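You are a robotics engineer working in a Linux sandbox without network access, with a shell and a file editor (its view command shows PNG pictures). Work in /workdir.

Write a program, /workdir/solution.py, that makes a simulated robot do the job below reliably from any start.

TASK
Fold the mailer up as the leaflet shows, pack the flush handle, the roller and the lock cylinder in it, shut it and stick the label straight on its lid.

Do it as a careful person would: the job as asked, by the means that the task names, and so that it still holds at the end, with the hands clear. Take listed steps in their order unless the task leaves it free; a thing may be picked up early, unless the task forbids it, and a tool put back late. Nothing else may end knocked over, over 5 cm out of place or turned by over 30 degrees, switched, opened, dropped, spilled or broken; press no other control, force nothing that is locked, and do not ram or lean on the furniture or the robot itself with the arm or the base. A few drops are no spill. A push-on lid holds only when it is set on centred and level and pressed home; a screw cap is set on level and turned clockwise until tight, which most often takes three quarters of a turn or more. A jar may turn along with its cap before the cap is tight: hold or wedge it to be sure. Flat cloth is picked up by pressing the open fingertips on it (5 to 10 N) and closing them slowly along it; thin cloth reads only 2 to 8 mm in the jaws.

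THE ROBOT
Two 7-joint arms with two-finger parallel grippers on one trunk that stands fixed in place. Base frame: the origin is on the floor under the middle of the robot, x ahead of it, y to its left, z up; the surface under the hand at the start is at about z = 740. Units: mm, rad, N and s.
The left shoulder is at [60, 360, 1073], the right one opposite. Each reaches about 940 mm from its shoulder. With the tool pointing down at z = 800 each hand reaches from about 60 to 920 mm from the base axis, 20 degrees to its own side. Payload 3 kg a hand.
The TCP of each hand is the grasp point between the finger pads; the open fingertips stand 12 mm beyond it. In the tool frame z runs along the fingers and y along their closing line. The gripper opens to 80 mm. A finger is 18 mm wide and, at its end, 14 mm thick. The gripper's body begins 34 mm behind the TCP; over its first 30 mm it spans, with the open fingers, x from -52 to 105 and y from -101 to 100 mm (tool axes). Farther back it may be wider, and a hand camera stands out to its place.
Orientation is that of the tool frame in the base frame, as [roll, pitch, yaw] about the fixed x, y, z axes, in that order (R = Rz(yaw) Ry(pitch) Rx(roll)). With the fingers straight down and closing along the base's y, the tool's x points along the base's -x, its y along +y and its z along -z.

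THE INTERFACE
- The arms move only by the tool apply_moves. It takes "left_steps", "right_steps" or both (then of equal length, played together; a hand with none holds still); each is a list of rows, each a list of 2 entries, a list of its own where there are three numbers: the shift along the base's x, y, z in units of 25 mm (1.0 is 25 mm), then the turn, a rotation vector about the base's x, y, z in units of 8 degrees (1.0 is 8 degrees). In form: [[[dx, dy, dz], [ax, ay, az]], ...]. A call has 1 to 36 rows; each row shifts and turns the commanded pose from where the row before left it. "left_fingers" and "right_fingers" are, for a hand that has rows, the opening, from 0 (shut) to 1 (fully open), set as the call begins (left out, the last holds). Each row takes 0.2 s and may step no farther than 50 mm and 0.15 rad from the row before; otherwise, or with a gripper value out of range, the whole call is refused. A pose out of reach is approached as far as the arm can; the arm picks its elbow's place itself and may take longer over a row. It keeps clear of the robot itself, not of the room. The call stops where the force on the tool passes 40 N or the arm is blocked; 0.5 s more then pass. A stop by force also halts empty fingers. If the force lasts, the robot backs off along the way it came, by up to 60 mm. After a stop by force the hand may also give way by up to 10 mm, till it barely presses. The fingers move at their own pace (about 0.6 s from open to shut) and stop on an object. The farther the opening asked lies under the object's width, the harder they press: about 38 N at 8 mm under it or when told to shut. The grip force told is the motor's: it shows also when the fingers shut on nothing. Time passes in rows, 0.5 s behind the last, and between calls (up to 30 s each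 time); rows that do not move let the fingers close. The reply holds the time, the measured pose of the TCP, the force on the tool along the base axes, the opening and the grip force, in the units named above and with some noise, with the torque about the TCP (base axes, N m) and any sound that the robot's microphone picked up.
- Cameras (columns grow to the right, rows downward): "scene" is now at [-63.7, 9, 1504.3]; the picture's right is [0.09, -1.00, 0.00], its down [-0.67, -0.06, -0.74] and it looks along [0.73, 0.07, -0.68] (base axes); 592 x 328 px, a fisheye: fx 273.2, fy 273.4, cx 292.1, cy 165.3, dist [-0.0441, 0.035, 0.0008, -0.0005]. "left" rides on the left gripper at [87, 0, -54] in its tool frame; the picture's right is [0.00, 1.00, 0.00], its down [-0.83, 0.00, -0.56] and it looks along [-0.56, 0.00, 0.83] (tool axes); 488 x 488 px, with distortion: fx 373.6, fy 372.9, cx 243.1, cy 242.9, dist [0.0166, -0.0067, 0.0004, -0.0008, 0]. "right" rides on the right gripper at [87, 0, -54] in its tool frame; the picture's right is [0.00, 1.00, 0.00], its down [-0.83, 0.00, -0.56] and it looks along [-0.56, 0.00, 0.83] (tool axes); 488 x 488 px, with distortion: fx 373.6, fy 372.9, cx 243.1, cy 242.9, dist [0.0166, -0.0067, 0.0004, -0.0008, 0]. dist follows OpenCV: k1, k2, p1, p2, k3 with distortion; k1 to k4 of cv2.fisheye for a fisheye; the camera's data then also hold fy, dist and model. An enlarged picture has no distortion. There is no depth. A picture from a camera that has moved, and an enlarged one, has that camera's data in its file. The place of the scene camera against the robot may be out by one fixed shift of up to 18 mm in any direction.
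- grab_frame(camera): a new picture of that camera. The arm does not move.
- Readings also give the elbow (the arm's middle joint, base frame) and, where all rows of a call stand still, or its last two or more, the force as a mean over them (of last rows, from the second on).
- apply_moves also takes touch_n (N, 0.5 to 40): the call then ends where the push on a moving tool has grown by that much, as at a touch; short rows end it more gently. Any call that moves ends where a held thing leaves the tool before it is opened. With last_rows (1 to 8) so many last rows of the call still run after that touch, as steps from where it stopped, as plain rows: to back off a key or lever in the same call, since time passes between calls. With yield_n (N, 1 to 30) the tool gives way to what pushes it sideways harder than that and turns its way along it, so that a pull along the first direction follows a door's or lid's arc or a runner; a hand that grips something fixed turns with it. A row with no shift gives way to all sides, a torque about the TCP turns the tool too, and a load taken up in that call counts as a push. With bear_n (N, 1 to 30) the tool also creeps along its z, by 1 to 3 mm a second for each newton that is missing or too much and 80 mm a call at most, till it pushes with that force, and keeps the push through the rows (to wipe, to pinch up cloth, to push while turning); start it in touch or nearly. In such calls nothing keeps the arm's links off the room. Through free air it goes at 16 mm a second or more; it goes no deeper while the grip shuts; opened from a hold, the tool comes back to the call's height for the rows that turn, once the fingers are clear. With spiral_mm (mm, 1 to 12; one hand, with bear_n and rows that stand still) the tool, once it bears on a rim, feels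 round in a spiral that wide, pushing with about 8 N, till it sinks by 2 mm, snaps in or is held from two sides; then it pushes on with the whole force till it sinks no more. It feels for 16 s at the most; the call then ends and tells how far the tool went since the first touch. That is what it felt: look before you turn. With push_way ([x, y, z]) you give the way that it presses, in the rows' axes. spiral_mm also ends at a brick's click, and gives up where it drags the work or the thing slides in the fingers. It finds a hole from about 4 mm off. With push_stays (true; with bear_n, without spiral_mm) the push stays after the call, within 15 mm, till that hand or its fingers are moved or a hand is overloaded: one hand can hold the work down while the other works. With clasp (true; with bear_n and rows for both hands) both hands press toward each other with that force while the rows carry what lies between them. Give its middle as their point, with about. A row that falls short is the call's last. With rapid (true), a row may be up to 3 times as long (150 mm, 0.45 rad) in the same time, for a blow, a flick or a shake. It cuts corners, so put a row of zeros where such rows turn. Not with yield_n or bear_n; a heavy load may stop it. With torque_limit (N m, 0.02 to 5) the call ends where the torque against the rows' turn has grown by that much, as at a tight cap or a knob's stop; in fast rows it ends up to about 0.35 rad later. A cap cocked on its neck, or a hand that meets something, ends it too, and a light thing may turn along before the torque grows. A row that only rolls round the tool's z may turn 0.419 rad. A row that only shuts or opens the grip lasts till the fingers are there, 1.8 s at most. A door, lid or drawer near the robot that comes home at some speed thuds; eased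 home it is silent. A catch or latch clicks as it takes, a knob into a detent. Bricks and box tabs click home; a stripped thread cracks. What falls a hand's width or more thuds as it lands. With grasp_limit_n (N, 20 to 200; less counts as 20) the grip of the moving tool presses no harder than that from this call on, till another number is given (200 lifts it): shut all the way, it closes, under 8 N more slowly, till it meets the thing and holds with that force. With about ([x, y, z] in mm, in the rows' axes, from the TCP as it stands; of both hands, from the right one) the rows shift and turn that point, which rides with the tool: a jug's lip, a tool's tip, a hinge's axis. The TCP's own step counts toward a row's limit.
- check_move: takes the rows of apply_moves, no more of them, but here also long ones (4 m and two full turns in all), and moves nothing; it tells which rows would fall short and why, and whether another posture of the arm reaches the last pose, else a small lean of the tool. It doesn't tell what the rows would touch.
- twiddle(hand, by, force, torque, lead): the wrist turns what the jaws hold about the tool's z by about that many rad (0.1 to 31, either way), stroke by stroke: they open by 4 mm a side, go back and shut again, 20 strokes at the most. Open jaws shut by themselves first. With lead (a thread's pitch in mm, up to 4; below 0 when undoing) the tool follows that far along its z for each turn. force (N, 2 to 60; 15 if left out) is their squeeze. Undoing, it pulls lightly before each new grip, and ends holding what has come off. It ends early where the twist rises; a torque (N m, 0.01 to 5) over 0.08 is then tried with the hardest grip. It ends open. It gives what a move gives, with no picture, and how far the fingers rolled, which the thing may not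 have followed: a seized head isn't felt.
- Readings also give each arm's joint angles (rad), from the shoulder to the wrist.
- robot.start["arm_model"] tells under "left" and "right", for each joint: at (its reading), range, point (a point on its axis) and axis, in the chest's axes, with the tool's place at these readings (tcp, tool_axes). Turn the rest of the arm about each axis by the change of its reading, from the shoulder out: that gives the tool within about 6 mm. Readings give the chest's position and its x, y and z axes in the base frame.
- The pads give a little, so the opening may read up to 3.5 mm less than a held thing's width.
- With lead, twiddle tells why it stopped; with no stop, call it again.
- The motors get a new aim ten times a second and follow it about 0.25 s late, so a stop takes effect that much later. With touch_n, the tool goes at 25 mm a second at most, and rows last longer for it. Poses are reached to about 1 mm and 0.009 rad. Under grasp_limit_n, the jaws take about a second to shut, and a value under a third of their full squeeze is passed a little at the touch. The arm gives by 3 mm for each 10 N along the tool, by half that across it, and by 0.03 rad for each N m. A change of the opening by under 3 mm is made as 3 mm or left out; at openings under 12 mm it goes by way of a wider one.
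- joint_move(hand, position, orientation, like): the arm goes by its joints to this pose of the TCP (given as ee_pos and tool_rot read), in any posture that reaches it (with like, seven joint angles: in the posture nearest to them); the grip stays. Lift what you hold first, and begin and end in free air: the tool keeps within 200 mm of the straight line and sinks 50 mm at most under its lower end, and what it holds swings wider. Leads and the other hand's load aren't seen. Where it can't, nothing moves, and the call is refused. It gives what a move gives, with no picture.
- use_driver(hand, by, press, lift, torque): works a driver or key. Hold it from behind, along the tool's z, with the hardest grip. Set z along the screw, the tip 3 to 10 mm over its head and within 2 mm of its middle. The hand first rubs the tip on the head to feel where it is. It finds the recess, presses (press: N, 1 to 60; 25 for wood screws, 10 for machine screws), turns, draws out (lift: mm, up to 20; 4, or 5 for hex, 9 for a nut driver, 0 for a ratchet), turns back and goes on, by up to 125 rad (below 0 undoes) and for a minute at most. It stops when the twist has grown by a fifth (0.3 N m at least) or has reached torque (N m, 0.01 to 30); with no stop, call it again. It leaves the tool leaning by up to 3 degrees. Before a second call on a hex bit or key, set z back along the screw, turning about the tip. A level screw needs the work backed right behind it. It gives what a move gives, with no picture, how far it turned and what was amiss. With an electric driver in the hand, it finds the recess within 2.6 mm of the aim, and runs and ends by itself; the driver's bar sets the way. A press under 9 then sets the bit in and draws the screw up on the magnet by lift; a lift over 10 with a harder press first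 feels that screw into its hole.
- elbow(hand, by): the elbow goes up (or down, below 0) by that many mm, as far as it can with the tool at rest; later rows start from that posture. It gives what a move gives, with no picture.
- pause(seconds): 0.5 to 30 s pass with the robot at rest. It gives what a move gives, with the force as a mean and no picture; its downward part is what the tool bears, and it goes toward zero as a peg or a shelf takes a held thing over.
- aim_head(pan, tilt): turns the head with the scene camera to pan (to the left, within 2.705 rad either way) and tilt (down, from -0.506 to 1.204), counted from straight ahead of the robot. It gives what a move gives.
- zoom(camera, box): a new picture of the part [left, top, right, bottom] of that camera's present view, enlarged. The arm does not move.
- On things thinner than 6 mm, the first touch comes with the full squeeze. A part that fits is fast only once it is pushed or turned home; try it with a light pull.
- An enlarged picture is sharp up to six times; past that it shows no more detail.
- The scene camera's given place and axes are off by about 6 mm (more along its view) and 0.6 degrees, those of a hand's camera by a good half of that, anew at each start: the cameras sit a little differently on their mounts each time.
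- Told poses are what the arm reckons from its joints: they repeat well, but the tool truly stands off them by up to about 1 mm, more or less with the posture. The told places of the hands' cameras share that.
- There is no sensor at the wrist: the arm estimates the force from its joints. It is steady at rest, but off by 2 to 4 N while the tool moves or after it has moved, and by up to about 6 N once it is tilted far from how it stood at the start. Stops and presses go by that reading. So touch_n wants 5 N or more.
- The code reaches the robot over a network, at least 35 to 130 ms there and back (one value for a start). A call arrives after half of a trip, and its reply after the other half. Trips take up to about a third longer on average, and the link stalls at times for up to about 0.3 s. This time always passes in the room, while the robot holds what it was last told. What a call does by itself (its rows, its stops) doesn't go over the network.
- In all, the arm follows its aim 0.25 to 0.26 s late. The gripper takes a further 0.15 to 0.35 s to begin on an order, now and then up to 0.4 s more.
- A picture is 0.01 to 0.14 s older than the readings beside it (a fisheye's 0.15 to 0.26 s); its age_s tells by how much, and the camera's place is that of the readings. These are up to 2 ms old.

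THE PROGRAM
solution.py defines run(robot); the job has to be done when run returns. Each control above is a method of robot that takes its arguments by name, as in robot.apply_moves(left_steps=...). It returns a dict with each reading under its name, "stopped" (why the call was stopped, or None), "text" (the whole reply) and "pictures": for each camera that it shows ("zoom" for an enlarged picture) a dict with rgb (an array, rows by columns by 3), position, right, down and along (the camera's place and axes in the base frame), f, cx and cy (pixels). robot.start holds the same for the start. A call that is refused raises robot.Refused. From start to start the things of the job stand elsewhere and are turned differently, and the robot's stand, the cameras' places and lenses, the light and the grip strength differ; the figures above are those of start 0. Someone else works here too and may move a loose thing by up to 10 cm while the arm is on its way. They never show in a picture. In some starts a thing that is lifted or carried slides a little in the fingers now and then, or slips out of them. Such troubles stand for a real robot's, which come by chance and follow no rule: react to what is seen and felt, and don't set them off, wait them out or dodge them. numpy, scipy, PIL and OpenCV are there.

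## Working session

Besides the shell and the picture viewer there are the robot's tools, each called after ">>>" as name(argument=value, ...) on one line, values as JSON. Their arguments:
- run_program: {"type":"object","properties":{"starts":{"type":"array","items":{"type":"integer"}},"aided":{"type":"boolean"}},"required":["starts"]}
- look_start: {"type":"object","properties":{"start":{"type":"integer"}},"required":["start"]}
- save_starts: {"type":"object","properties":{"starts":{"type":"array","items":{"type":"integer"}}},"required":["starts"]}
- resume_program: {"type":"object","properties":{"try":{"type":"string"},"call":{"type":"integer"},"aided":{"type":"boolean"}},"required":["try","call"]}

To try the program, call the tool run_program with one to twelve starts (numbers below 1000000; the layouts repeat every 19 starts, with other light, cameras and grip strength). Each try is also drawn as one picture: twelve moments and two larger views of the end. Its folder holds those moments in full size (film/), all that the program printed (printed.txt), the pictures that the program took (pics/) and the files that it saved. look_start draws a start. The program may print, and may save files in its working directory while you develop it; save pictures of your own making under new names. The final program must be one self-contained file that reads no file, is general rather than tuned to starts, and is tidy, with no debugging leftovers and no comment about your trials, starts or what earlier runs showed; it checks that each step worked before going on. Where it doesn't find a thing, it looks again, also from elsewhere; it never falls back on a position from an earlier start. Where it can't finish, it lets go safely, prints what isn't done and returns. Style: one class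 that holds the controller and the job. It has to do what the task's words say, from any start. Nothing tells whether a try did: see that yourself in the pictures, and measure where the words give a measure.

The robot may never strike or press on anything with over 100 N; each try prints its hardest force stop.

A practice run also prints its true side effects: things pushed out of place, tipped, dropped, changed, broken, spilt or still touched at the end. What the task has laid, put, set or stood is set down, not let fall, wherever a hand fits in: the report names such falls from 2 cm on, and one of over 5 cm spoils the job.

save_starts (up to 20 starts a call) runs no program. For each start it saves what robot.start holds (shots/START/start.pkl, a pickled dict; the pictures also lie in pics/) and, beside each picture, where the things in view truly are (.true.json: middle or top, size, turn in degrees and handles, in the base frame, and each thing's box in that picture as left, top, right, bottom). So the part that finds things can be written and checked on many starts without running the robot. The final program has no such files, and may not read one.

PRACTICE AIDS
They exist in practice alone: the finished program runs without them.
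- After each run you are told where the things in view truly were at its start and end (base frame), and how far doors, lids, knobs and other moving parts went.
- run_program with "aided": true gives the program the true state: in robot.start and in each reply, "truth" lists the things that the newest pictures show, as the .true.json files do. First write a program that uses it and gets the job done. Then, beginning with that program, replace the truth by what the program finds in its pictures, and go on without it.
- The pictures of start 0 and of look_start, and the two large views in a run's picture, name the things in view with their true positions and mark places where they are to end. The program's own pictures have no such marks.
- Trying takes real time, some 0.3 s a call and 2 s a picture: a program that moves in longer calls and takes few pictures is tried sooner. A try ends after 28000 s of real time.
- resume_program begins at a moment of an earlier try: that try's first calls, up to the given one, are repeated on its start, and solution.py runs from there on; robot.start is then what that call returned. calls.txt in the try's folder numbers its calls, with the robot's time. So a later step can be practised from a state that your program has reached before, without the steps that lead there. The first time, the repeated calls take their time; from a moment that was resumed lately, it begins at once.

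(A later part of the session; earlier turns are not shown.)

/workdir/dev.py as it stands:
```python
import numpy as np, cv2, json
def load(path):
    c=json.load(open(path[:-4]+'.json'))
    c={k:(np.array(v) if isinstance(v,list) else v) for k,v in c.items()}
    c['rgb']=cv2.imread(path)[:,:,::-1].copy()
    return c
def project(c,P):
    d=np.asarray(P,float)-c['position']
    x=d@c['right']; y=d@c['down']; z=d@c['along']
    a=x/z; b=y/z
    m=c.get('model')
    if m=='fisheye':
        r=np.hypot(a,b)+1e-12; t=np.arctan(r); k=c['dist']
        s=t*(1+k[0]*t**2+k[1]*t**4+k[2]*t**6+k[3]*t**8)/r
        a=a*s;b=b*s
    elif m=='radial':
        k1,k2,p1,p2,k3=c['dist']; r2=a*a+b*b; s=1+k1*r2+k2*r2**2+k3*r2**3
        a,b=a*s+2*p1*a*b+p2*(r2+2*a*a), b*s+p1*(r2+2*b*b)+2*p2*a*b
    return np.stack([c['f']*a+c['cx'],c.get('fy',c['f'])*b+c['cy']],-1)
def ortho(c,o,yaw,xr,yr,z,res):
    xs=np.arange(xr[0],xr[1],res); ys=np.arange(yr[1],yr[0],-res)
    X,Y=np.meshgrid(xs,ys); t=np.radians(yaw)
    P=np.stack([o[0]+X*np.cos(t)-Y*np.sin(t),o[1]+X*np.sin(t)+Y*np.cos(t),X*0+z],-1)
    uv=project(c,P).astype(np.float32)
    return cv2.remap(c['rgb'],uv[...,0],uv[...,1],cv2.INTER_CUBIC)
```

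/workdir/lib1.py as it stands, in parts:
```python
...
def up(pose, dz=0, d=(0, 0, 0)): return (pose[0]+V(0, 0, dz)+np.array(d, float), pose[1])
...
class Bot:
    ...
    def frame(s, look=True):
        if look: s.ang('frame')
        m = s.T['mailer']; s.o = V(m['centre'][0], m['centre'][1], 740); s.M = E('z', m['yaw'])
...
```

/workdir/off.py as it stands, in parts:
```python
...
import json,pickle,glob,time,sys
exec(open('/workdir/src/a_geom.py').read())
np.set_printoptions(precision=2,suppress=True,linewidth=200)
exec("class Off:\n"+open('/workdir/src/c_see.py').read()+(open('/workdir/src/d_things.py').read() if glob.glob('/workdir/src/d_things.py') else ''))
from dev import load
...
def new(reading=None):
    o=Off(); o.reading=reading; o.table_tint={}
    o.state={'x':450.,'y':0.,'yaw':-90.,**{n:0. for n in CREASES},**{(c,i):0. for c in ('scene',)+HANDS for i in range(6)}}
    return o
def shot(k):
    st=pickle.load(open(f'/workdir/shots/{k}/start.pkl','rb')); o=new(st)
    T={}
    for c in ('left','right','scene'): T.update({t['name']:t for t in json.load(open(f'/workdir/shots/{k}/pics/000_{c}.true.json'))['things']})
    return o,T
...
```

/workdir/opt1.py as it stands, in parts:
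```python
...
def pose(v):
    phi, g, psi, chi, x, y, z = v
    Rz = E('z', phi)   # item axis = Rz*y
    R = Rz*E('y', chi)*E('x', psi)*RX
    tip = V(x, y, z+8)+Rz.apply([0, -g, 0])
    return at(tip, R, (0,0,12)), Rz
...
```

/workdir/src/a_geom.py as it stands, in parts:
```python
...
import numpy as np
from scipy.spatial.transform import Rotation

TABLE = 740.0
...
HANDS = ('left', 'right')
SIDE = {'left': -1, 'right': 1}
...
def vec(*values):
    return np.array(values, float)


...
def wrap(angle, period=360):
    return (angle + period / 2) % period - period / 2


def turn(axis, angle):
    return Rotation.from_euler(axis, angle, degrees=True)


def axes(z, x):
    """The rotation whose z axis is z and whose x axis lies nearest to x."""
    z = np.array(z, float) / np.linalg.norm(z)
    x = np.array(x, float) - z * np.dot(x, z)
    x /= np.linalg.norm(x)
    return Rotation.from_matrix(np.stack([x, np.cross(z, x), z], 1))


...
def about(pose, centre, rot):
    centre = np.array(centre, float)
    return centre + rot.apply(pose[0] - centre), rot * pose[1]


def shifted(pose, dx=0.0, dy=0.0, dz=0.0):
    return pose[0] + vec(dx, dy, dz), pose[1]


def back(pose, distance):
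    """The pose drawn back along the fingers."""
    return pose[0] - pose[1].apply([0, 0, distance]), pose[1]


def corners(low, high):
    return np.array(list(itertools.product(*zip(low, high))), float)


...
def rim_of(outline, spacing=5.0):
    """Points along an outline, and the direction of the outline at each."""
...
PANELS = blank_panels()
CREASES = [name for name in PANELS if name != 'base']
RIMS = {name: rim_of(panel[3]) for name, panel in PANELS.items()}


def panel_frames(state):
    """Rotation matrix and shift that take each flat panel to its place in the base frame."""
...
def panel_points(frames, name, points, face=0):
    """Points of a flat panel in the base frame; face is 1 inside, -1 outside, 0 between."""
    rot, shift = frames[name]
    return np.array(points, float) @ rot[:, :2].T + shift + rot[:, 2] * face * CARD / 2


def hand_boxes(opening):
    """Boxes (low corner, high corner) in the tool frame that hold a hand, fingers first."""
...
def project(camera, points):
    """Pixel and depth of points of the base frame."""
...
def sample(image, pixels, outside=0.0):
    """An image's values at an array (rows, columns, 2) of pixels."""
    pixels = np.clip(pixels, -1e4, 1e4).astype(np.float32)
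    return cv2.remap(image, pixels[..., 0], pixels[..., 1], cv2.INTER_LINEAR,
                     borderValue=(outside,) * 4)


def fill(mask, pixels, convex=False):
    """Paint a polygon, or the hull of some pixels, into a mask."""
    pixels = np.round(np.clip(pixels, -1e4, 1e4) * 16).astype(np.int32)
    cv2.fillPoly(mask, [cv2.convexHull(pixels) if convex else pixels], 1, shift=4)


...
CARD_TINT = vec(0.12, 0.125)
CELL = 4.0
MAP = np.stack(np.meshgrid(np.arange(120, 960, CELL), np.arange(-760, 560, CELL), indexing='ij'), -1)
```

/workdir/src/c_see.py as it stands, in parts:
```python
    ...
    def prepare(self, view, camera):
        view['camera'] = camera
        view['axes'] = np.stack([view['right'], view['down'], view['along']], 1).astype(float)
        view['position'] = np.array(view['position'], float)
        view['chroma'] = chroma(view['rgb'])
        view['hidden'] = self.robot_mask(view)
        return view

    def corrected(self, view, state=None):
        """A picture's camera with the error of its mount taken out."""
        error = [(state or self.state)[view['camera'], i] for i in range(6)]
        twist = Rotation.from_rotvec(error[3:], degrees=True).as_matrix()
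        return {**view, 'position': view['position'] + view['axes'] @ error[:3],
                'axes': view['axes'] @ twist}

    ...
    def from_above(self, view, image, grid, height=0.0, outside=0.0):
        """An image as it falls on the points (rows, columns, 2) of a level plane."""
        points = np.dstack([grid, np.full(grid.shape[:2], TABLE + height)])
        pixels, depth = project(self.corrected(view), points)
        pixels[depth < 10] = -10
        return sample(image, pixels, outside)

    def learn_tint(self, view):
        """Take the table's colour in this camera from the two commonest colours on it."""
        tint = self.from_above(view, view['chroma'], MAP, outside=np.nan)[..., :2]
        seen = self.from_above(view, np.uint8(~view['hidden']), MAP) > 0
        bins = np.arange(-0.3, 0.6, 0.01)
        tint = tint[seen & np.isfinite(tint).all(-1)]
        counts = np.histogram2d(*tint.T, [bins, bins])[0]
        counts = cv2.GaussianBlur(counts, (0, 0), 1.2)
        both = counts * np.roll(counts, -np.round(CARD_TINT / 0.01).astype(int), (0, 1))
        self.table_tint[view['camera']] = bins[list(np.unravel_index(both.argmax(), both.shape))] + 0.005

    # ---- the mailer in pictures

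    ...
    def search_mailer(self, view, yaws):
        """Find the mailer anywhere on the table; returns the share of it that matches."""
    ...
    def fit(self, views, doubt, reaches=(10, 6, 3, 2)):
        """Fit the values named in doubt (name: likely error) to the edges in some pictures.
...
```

View /workdir/v/a.png

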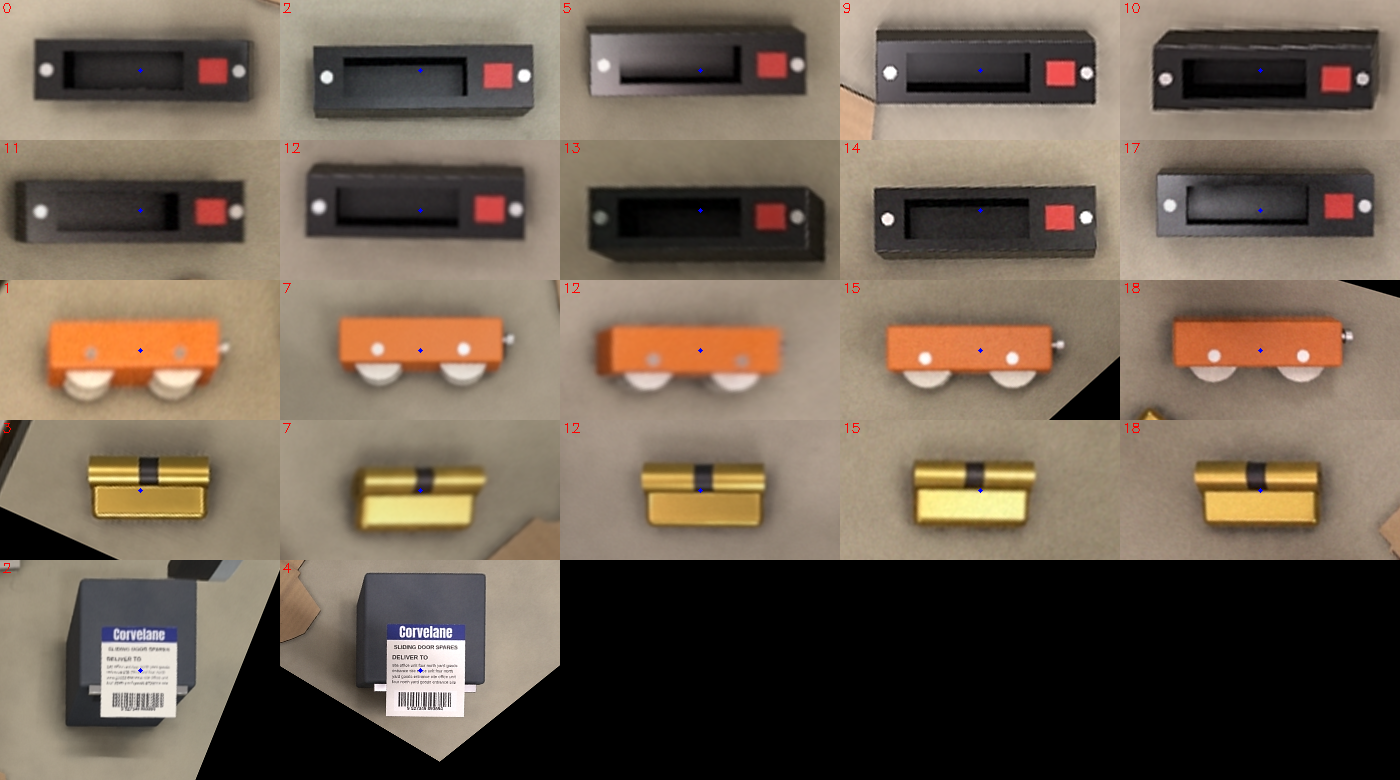

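```bash
cd /workdir
cat >> src/a_geom.py <<'E'
ACROSS = axes([0, 0, -1], [0, -1, 0])
ALONG = {hand: axes([0, 0, -1], [s, 0, 0]) for hand, s in SIDE.items()}
NEUTRAL = axes([0, 0, -1], [-1, 0, 0])
ITEMS = {'flush handle': (110, 32, 17), 'roller': (82, 23, 17), 'lock cylinder': (60, 32, 14)}
LABEL = (76, 90)
LABEL_HEIGHT = 75.0


class Trouble(Exception):
    """A step did not go as it should."""
E
cat > src/b_ctl.py <<'E'


class MailerJob:
    """The controller and the job."""

    def __init__(self, robot):
        self.robot = robot
        self.reading = robot.start
        self.aim = {hand: self.measured(hand) for hand in HANDS}
        self.home = {hand: list(robot.start[hand + '_joint angles']) for hand in HANDS}
        self.state = {'x': 480.0, 'y': -50.0, 'yaw': -90.0, **dict.fromkeys(CREASES, 0.0),
                      **{(camera, i): 0.0 for camera in ('scene', *HANDS) for i in range(6)}}
        self.error = {}
        self.table_tint = {}
        self.items = {}
        self.sounds = ''
        self.overview = None
        self.work_in(0, 0, -90)

    # ---- moving

    def work_in(self, x, y, yaw):
        """Give poses in the frame of a thing that stands at this place on the table."""
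        self.origin, self.heading = vec(x, y, TABLE), turn('z', yaw)

    def work_on_mailer(self):
        self.work_in(self.state['x'], self.state['y'], self.state['yaw'])

    def to_base(self, pose):
        return self.origin + self.heading.apply(pose[0]), self.heading * pose[1]

    def to_work(self, pose):
        return self.heading.inv().apply(pose[0] - self.origin), self.heading.inv() * pose[1]

    def measured(self, hand):
        return (np.array(self.reading[hand + '_ee_pos'], float),
                Rotation.from_euler('xyz', self.reading[hand + '_tool_rot']))

    def now(self, hand):
        return self.to_work(self.aim[hand])

    def opening(self, hand):
        return self.reading[hand + '_opening']

    def force(self, hand):
        return self.heading.inv().apply(self.reading[hand + '_force'])

    def rows(self, hand, poses):
        """The rows that lead a hand from its aim through poses of the base frame."""
        return [[((after[0] - before[0]) / 25).tolist(),
                 ((after[1] * before[1].inv()).as_rotvec(degrees=True) / 8).tolist()]
                for before, after in zip([self.aim[hand], *poses], poses)]

    def spread(self, paths, step, spin):
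        """Both hands' paths in the base frame, equally long and cut into short steps."""
        paths = {hand: [self.to_base(pose) for pose in (path if isinstance(path, list) else [path])]
                 for hand, path in paths.items()}
        length = max(map(len, paths.values()), default=1)
        last, poses = dict(self.aim), {hand: [] for hand in HANDS}
        for i in range(length):
            goal = {hand: paths[hand][min(i, len(paths[hand]) - 1)] if hand in paths else last[hand]
                    for hand in HANDS}
            shift = {hand: goal[hand][0] - last[hand][0] for hand in HANDS}
            twist = {hand: (goal[hand][1] * last[hand][1].inv()).as_rotvec() for hand in HANDS}
            count = int(np.ceil(max(1, *(np.linalg.norm(v) / step for v in shift.values()),
                                    *(np.linalg.norm(v) / spin for v in twist.values()))))
            for hand in HANDS:
                poses[hand] += [(last[hand][0] + shift[hand] * share,
                                 Rotation.from_rotvec(twist[hand] * share) * last[hand][1])
                                for share in np.arange(1, count + 1) / count]
            last = goal
        return poses

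    def move(self, paths=None, jaws=None, step=40, spin=0.13, wait=0, strict=True):
        """Lead hands along paths (hand: a pose or a list of poses) with these jaw openings.

        wait adds still rows at the end. A move that is stopped or falls short raises
        Trouble, or returns False if it is not strict.
        """
        poses = self.spread(paths or {}, step, spin)
        fingers = {hand + '_fingers': width / 80 for hand, width in (jaws or {}).items()}
        for hand in HANDS:
            poses[hand] += poses[hand][-1:] * wait
        for first in range(0, len(poses['left']), 36):
            part = {hand: poses[hand][first:first + 36] for hand in HANDS}
            self.take(self.robot.apply_moves(
                **{hand + '_steps': self.rows(hand, part[hand]) for hand in HANDS}, **fingers))
            self.aim, fingers = {hand: part[hand][-1] for hand in HANDS}, {}
            lag = max(np.linalg.norm(self.measured(hand)[0] - self.aim[hand][0]) for hand in HANDS)
            if self.reading['stopped'] or lag > 14:
                self.aim = {hand: self.measured(hand) for hand in HANDS}
                if strict:
                    raise Trouble(self.reading['stopped'] or 'a hand fell short of its way')
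                return False
        return True

    def take(self, reading):
        self.reading = reading
        self.sounds += ' '.join(line for line in reading['text'].splitlines() if 'heard' in line)

    def settle(self, *hands):
        """In free air, take a hand's aim from where it is, so that no error adds up."""
        for hand in hands:
            self.aim[hand] = self.measured(hand)

    def can_reach(self, paths):
        poses = self.spread(paths, 1e4, 1.5)
        reply = self.robot.check_move(**{hand + '_steps': self.rows(hand, poses[hand]) for hand in HANDS})
        return not any(reply.get(hand + ' hand would fall short') for hand in HANDS)

    def route(self, hand, goal, height):
        """Up, across with all of the hand over a height, and down; the wrist never winds up."""
        ends = [self.aim[hand], self.to_base(goal)]
        rolls, leans = [], []
        for _, rot in ends:
            x, y, z, w = (rot * NEUTRAL.inv()).as_quat()
            rolls.append(wrap(2 * np.degrees(np.arctan2(z, w))))
            leans.append((rot * NEUTRAL.inv() * turn('z', -rolls[-1])).as_rotvec())
        hull = np.concatenate([corners(*box) for box in hand_boxes(80)])
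        poses = []
        for share in np.linspace(0, 1, 5):
            position, roll, lean = (a + (b - a) * share for a, b in ([p for p, _ in ends], rolls, leans))
            rot = Rotation.from_rotvec(lean) * turn('z', roll) * NEUTRAL
            lack = TABLE + height - (position + rot.apply(hull))[:, 2].min()
            poses.append(self.to_work(shifted((position, rot), dz=max(lack, 0))))
        return poses + [goal]

    def travel(self, goals, jaws=None, height=None):
        """Take hands to poses in free air, over the mailer and whatever else stands about."""
        if height is None:
            frames = panel_frames(self.state)
            tallest = max(panel_points(frames, name, panel[3])[:, 2].max() for name, panel in PANELS.items())
            height = max(tallest - TABLE, LABEL_HEIGHT) + 25
        self.move({hand: self.route(hand, goal, height) for hand, goal in goals.items()}, jaws)
        self.settle(*goals)

    def park(self, *hands):
        """Take hands to the mailer's sides, where they hide nothing."""
        self.work_on_mailer()
        self.travel({hand: self.to_work((vec(480, self.state['y'] - SIDE[hand] * 400, TABLE + 230), NEUTRAL))
                     for hand in hands})

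    def pinch(self, hand, pose, opening=36, distance=70):
        """Come at a panel along the fingers and shut them on it."""
        self.travel({hand: back(pose, distance)}, {hand: opening})
        self.move({hand: pose}, step=20)
        self.move(jaws={hand: 0}, wait=2)
        if not 0.8 < self.opening(hand) < 9:
            self.let_go(hand, opening, distance)
            raise Trouble('the fingers missed the card')

    def let_go(self, hand, opening=30, distance=70):
        self.move(jaws={hand: opening}, wait=2)
        self.move({hand: back(self.now(hand), distance)}, step=20)
E
cat > src/d_things.py <<'E'

    # ---- the other things in pictures

    def looks_like(self, view, name):
        """How much each pixel has the colour of an item or of the label, from 0 to 1."""
        red, yellow = np.moveaxis(view['chroma'][..., :2] - self.table_tint[view['camera']], -1, 0)
        light = view['chroma'][..., 2] - self.table_light[view['camera']]

        def over(values, level, softness=0.1):
            return np.clip(0.5 + (values - level) / (2 * softness), 0, 1)

        if name == 'roller':
            match = over(red, 0.34) * over(yellow, 0.3)
        elif name == 'lock cylinder':
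            match = over(yellow, 0.36) * over(-red, -0.36)
        elif name == 'flush handle':
            grey = over(-yellow, 0.08, 0.03) * over(-light, 0.0)
            match = np.maximum(over(-light, 0.65, 0.25) * over(-yellow, -0.25), grey)
            match = np.maximum(match, over(red, 0.5) * over(-yellow, -0.3))
        elif name == 'header':
            match = over(-yellow, 0.5, 0.15)
        else:
            match = np.maximum(over(-yellow, 0.5, 0.15), over(light, 0.18))
        return match.astype(np.float32)

    @staticmethod
    def placed(points, place):
        """Points of a thing's own frame in the base frame, for its place (x, y, yaw)."""
        return turn('z', place[2]).apply(points) + (place[0], place[1], TABLE)

    def search_patch(self, view, image, patches, height, allowed):
        """The best place for a pattern of level rectangles (x0, y0, x1, y1, weight) in an image."""
        image = np.where(view['hidden'], 0, 2 * image - 1).astype(np.float32)
        half = 24
        plan = np.pad(self.from_above(view, cv2.GaussianBlur(image, (0, 0), 1), MAP, height), half)
        best = (-np.inf, None)
        for yaw in range(0, 360, 6):
            template = np.zeros((2 * half + 1,) * 2, np.float32)
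            for x0, y0, x1, y1, weight in patches:
                points = turn('z', yaw).apply([(x0, y0, 0), (x1, y0, 0), (x1, y1, 0), (x0, y1, 0)])
                area = np.zeros(template.shape, np.uint8)
                fill(area, points[:, 1::-1] / CELL + half)
                template[area > 0] = weight
            scores = cv2.matchTemplate(plan, template / np.abs(template).sum(), cv2.TM_CCORR)
            _, score, _, (column, row) = cv2.minMaxLoc(scores, np.uint8(allowed))
            if score > best[0]:
                best = (score, vec(*MAP[row, column], yaw))
        return best

    def fit_outline(self, view, image, shape, guess, spread):
        """Fit the outline of shape(values), a convex set of points, to a bright patch.

        Returns the values and the contrast along the outline, which is 1 at best.
        """
        camera = self.corrected(view)
        image = np.where(view['hidden'], np.nan, image).astype(np.float32)
        scale = camera['f'] / max(project(camera, shape(guess))[1].mean(), 30)

        def contrast(values, width):
            hull = cv2.convexHull(project(camera, shape(values))[0].astype(np.float32))[:, 0]
            sides = np.roll(hull, -1, 0) - hull
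            lengths = np.linalg.norm(sides, axis=1)
            inward = sides[:, ::-1] * (-1, 1) / (lengths[:, None] + 1e-9)
            points = hull[:, None] + sides[:, None] * np.linspace(0.03, 0.97, 20)[:, None]
            steps = [sample(image, points + inward[:, None] * depth, np.nan)
                     - sample(image, points - inward[:, None] * depth, np.nan)
                     for depth in width * vec(0.25, 0.6, 1)]
            return np.nan_to_num(np.mean(steps, 0)).mean(1) @ lengths / lengths.sum()

        values = np.array(guess, float)
        for width, share in ((max(6 * scale, 4), 1), (max(2 * scale, 2.5), 0.3)):
            simplex = np.vstack([values, values + np.diag(spread) * share])
            result = minimize(lambda v: -contrast(v, width), values, method='Nelder-Mead',
                              options={'initial_simplex': simplex, 'xatol': 0.05, 'fatol': 1e-3})
            values = result.x
        return values, -result.fun

    def find_item(self, view, name, allowed, floor=0.0):
        """The place (x, y, yaw) of an item in a picture, or None."""
        length, width, height = ITEMS[name]
        image = self.looks_like(view, name)
        size = int(view['f'] / np.linalg.norm(view['position'] - (*self.items.get(name, (480, 0))[:2], TABLE)) * 11)
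        image = cv2.morphologyEx(image, cv2.MORPH_CLOSE, cv2.getStructuringElement(cv2.MORPH_ELLIPSE, (size | 1,) * 2))
        x, y = length / 2, width / 2
        patches = [(-x - 16, -y - 16, x + 16, y + 16, -1), (-x - 4, -y - 4, x + 4, y + 4, 0), (-x, -y, x, y, 2)]
        score, guess = self.search_patch(view, image, patches, floor + height / 2, allowed)
        if score < 0.45:
            return None
        box = corners((-x, -y, floor), (x, y, floor + height))
        place, contrast = self.fit_outline(view, image, lambda v: self.placed(box, v), guess, (3, 3, 4))
        self.last = score, contrast
        return place if contrast > 0.3 else None

    def find_label(self, view, height, allowed):
        """The place of the label where it lies level at a height, or None."""
        x, y = LABEL[0] / 2, LABEL[1] / 2
        paper = cv2.morphologyEx(self.looks_like(view, 'label'), cv2.MORPH_CLOSE, np.ones((7, 7)))
        header = self.looks_like(view, 'header')
        score, guess = self.search_patch(
            view, paper, [(-x - 12, -y - 12, x + 12, y + 12, -2), (-x, -y, x, y, 1)], height, allowed)
        if score < 0.45:
            return None
        strip = np.array([[(u, y - 7, height) for u in np.linspace(-30, 30, 13)]])
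        camera = self.corrected(view)
        guess = max((guess + (0, 0, half) for half in (0, 180)),
                    key=lambda v: sample(header, project(camera, self.placed(strip[0], v))[0][None]).mean())
        sheet = corners((-x, -y, height), (x, y, height))
        place, contrast = self.fit_outline(view, paper, lambda v: self.placed(sheet, v), guess, (3, 3, 4))
        self.last = score, contrast
        return place if contrast > 0.4 else None

    def map_table(self, view):
        """Find the table's near edge, and how far each spot is from things that must stay."""
        red, yellow, light = np.moveaxis(self.from_above(view, view['chroma'], MAP, outside=np.nan), -1, 0)
        rows, columns = MAP[:, 0, 0], MAP[0, :, 1]
        profile = np.nanmedian(np.nan_to_num(light[:, np.abs(columns - self.state['y']) < 450]), 1)
        rise = np.roll(profile, -3) - np.roll(profile, 1)
        rise[(rows < rows[4]) | (rows > self.state['x'])] = 0
        strong = np.flatnonzero(rise > 0.5 * rise.max())
        self.edge = rows[strong[-1]]
        tint = np.dstack([red, yellow]) - self.table_tint['scene']
        level = np.clip(tint @ CARD_TINT / (CARD_TINT @ CARD_TINT), 0, 1.3)
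        odd = np.linalg.norm(tint - level[..., None] * CARD_TINT, axis=-1)
        free = np.uint8((odd < 0.05) & (np.abs(light - self.table_light['scene'] + 0.1) < 0.5))
        for name, place in self.items.items():
            x, y = ITEMS[name][0] / 2 + 25, ITEMS[name][1] / 2 + 25
            self.paint(free, self.placed(corners((-x, -y, 0), (x, y, 0)), place))
        self.paint(free, self.placed(BLANK * 1.03, [self.state[k] for k in ('x', 'y', 'yaw')]))
        free = cv2.morphologyEx(free, cv2.MORPH_CLOSE, np.ones((2, 2)))
        free[rows < self.edge + 16] = 0
        free = cv2.morphologyEx(free, cv2.MORPH_OPEN, np.ones((5, 5)))
        labels = cv2.connectedComponents(free, connectivity=4)[1]
        self.table = labels == np.bincount(labels[free > 0]).argmax()
        clear = np.uint8(self.table | (rows < self.edge + 24)[:, None])
        self.room = CELL * (cv2.distanceTransform(clear, cv2.DIST_L2, 5)
                            - cv2.distanceTransform(1 - clear, cv2.DIST_L2, 5))

    @staticmethod
    def cells(points):
        return (np.asarray(points)[..., 1::-1] - MAP[0, 0, ::-1]) / CELL

    def paint(self, mask, points):
        """Paint the hull of some points of the base frame into a mask of the table."""
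        fill(mask, self.cells(points), convex=True)

    def least(self, field, points):
        """The least value that a map of the table has at some points."""
        return float(sample(field, self.cells(points).reshape(1, -1, 2)).min())
E
python3 - <<'E'
s=open('/workdir/src/a_geom.py').read()
s=s.replace("from scipy.spatial","from scipy.optimize import minimize\nfrom scipy.spatial")
s=s.replace("RIMS = {name: rim_of(panel[3]) for name, panel in PANELS.items()}\n","RIMS = {name: rim_of(panel[3]) for name, panel in PANELS.items()}\nBLANK = np.array([(x, y, 0) for panel in PANELS.values() for x, y in panel[3]])\n")
open('/workdir/src/a_geom.py','w').write(s)
s=open('/workdir/src/c_see.py').read()
old=s[s.index("        tint = self.from_above(view, view['chroma'], MAP, outside=np.nan)[..., :2]"):s.index("    # ---- the mailer in pictures")]
new='''        colours = self.from_above(view, view['chroma'], MAP, outside=np.nan)
        seen = self.from_above(view, np.uint8(~view['hidden']), MAP) > 0
        colours = colours[seen & np.isfinite(colours).all(-1)]
        bins = np.arange(-0.3, 0.6, 0.01)
        counts = cv2.GaussianBlur(np.histogram2d(*colours[:, :2].T, [bins, bins])[0], (0, 0), 1.2)
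        both = counts * np.roll(counts, -np.round(CARD_TINT / 0.01).astype(int), (0, 1))
        tint = bins[list(np.unravel_index(both.argmax(), both.shape))] + 0.005
        table = colours[np.linalg.norm(colours[:, :2] - tint, axis=1) < 0.03]
        self.table_tint[view['camera']] = np.median(table[:, :2], 0)
        self.table_light[view['camera']] = np.median(table[:, 2])

'''
open('/workdir/src/c_see.py','w').write(s.replace(old,new))
s=open('/workdir/src/b_ctl.py').read()
open('/workdir/src/b_ctl.py','w').write(s.replace("        self.table_tint = {}\n","        self.table_tint = {}\n        self.table_light = {}\n"))
s=open('/workdir/off.py').read()
open('/workdir/off.py','w').write(s.replace("o.table_tint={}","o.table_tint={}; o.table_light={}; o.items={}"))
E
cat > t.py <<'E'
exec(open('off.py').read())
ims=[]
for k in range(19):
    o,T=shot(k); t0=time.time()
    v=o.prepare(dict(o.reading['pictures']['scene']),'scene'); o.learn_tint(v); v['hidden'][:]=False
    sc=o.search_mailer(v,range(0,360,5)); q=o.fit([v],dict(x=10,y=10,yaw=5))
    m=T['mailer']; e=vec(o.state['x']-m['centre'][0],o.state['y']-m['centre'][1],0)
    out=''
    for n in list(ITEMS)+['label']:
        al=np.ones(MAP.shape[:2],bool)
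        p=o.find_item(v,n,al) if n!='label' else o.find_label(v,75,al)
        if p is None: out+=' None'; continue
        if n!='label': o.items[n]=p
        d=p-e-vec(*T[n]['centre'][:2],T[n]['yaw']); d[2]=wrap(d[2],180 if n!='label' else 360)
        out+=' %s%s'%(d.round().astype(int),np.array(o.last).round(1))
    o.map_table(v); print(k,o.edge,out,'%.1f'%(time.time()-t0))
    im=o.from_above(v,v['rgb'],MAP)[:,:,::-1].copy(); im[~o.table]//=2; im[...,2][~o.table]+=90; ims.append(im[::-1,::-1])
ims.append(ims[0]*0)
cv2.imwrite('v/a.png',np.vstack([np.hstack(ims[i:i+5]) for i in range(0,20,5)]))
E
python3 t.py
```

```text
0 216.0  [3 9 1][0.8 0.8] [ 6 10 -4][0.6 0.5] [ 1  9 -2][0.6 0.5] [ 5 -6  0][0.7 0.7] 0.9
1 220.0  [-5 10  0][0.8 0.9] [ 3 14 12][0.5 0.4] [-3  8 -1][0.7 0.5] [ 1 -4 -1][0.7 0.7] 1.0
2 352.0  [ 1 14  1][0.8 0.8] [-10  16   2][0.5 0.4] [-3 17  0][0.7 0.6] [8 0 0][0.7 0.8] 0.9
3 272.0  [ 4  2 -1][0.8 0.8] [ 0 -1 -2][0.6 0.5] [10  4  4][0.6 0.5] [ -4 -12   0][0.7 0.7] 0.8
4 212.0  [2 0 0][0.8 0.9] [-4 -1 -1][0.7 0.6] [ 2  2 -5][0.6 0.5] [ 1 -8  0][0.7 0.7] 0.8
5 224.0  [3 4 2][0.8 0.8] [-2  9  9][0.6 0.5] [-7  4 -1][0.5 0.4] [  2 -14   0][0.7 0.7] 0.8
6 272.0  [3 2 0][0.8 0.9] [ 4 -2 -4][0.6 0.5] [11  1  1][0.6 0.5] [-1 -8 -1][0.7 0.6] 0.8
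7 360.0  [ -44 -590  -26][0.7 0.5] [ 9  3 -9][0.6 0.5] [ 4  2 -4][0.6 0.5] [ 0 -1 -1][0.7 0.7] 0.9
8 264.0  [ 3 -1 -1][0.8 0.9] [-5  0 -3][0.8 0.7] [ 6  1 -3][0.6 0.5] [  0 -10  -1][0.7 0.8] 0.7
9 212.0  [ 0 -2 -1][0.8 0.8] [-3  3  0][0.5 0.5] [  6   2 -16][0.5 0.4] [ 2 -5 -1][0.7 0.7] 0.8
10 304.0  [ 0  4 -1][0.7 0.8] [-3 -4  0][0.8 0.6] [1 3 7][0.7 0.5] [ 4 -5  0][0.7 0.7] 0.8
11 212.0  [3 6 0][0.8 0.9] [ 1 11  0][0.5 0.5] [ 2  8 -1][0.6 0.5] [  4 -10  -1][0.7 0.7] 0.8
12 228.0  [-2  0 -1][0.8 0.8] [-3  5  8][0.5 0.5] [-2  1  2][0.6 0.5] [ 0 -2  1][0.7 0.7] 0.7
13 284.0  [1 2 1][0.7 0.8] [-4  3  2][0.6 0.6] [1 2 1][0.6 0.5] [ 0 -2  0][0.8 0.8] 0.7
14 232.0  [5 9 1][0.8 0.9] [-4  9 -3][0.5 0.5] [ 6 10  1][0.7 0.5] [ 0 -5  0][0.7 0.8] 0.8
15 184.0  [ 6  2 -1][0.8 0.9] [ 4  0 -5][0.6 0.6] [2 4 4][0.7 0.5] [  2 -13  -1][0.7 0.8] 0.8
16 220.0  [6 2 0][0.8 0.9] [-2  5  2][0.5 0.4] [ 6  4 12][0.6 0.5] [  3 -20   0][0.7 0.7] 0.8
17 228.0  [ 4 18  0][0.8 0.9] [ 5 16  3][0.5 0.5] [-3 18  1][0.6 0.4] [ 8 -8 -1][0.6 0.5] 0.7
18 328.0  [ 4  2 -1][0.7 0.8] [-2 -2 -1][0.7 0.6] [  4   2 -14][0.6 0.5] [-2 -5 -2][0.7 0.7] 0.8
```

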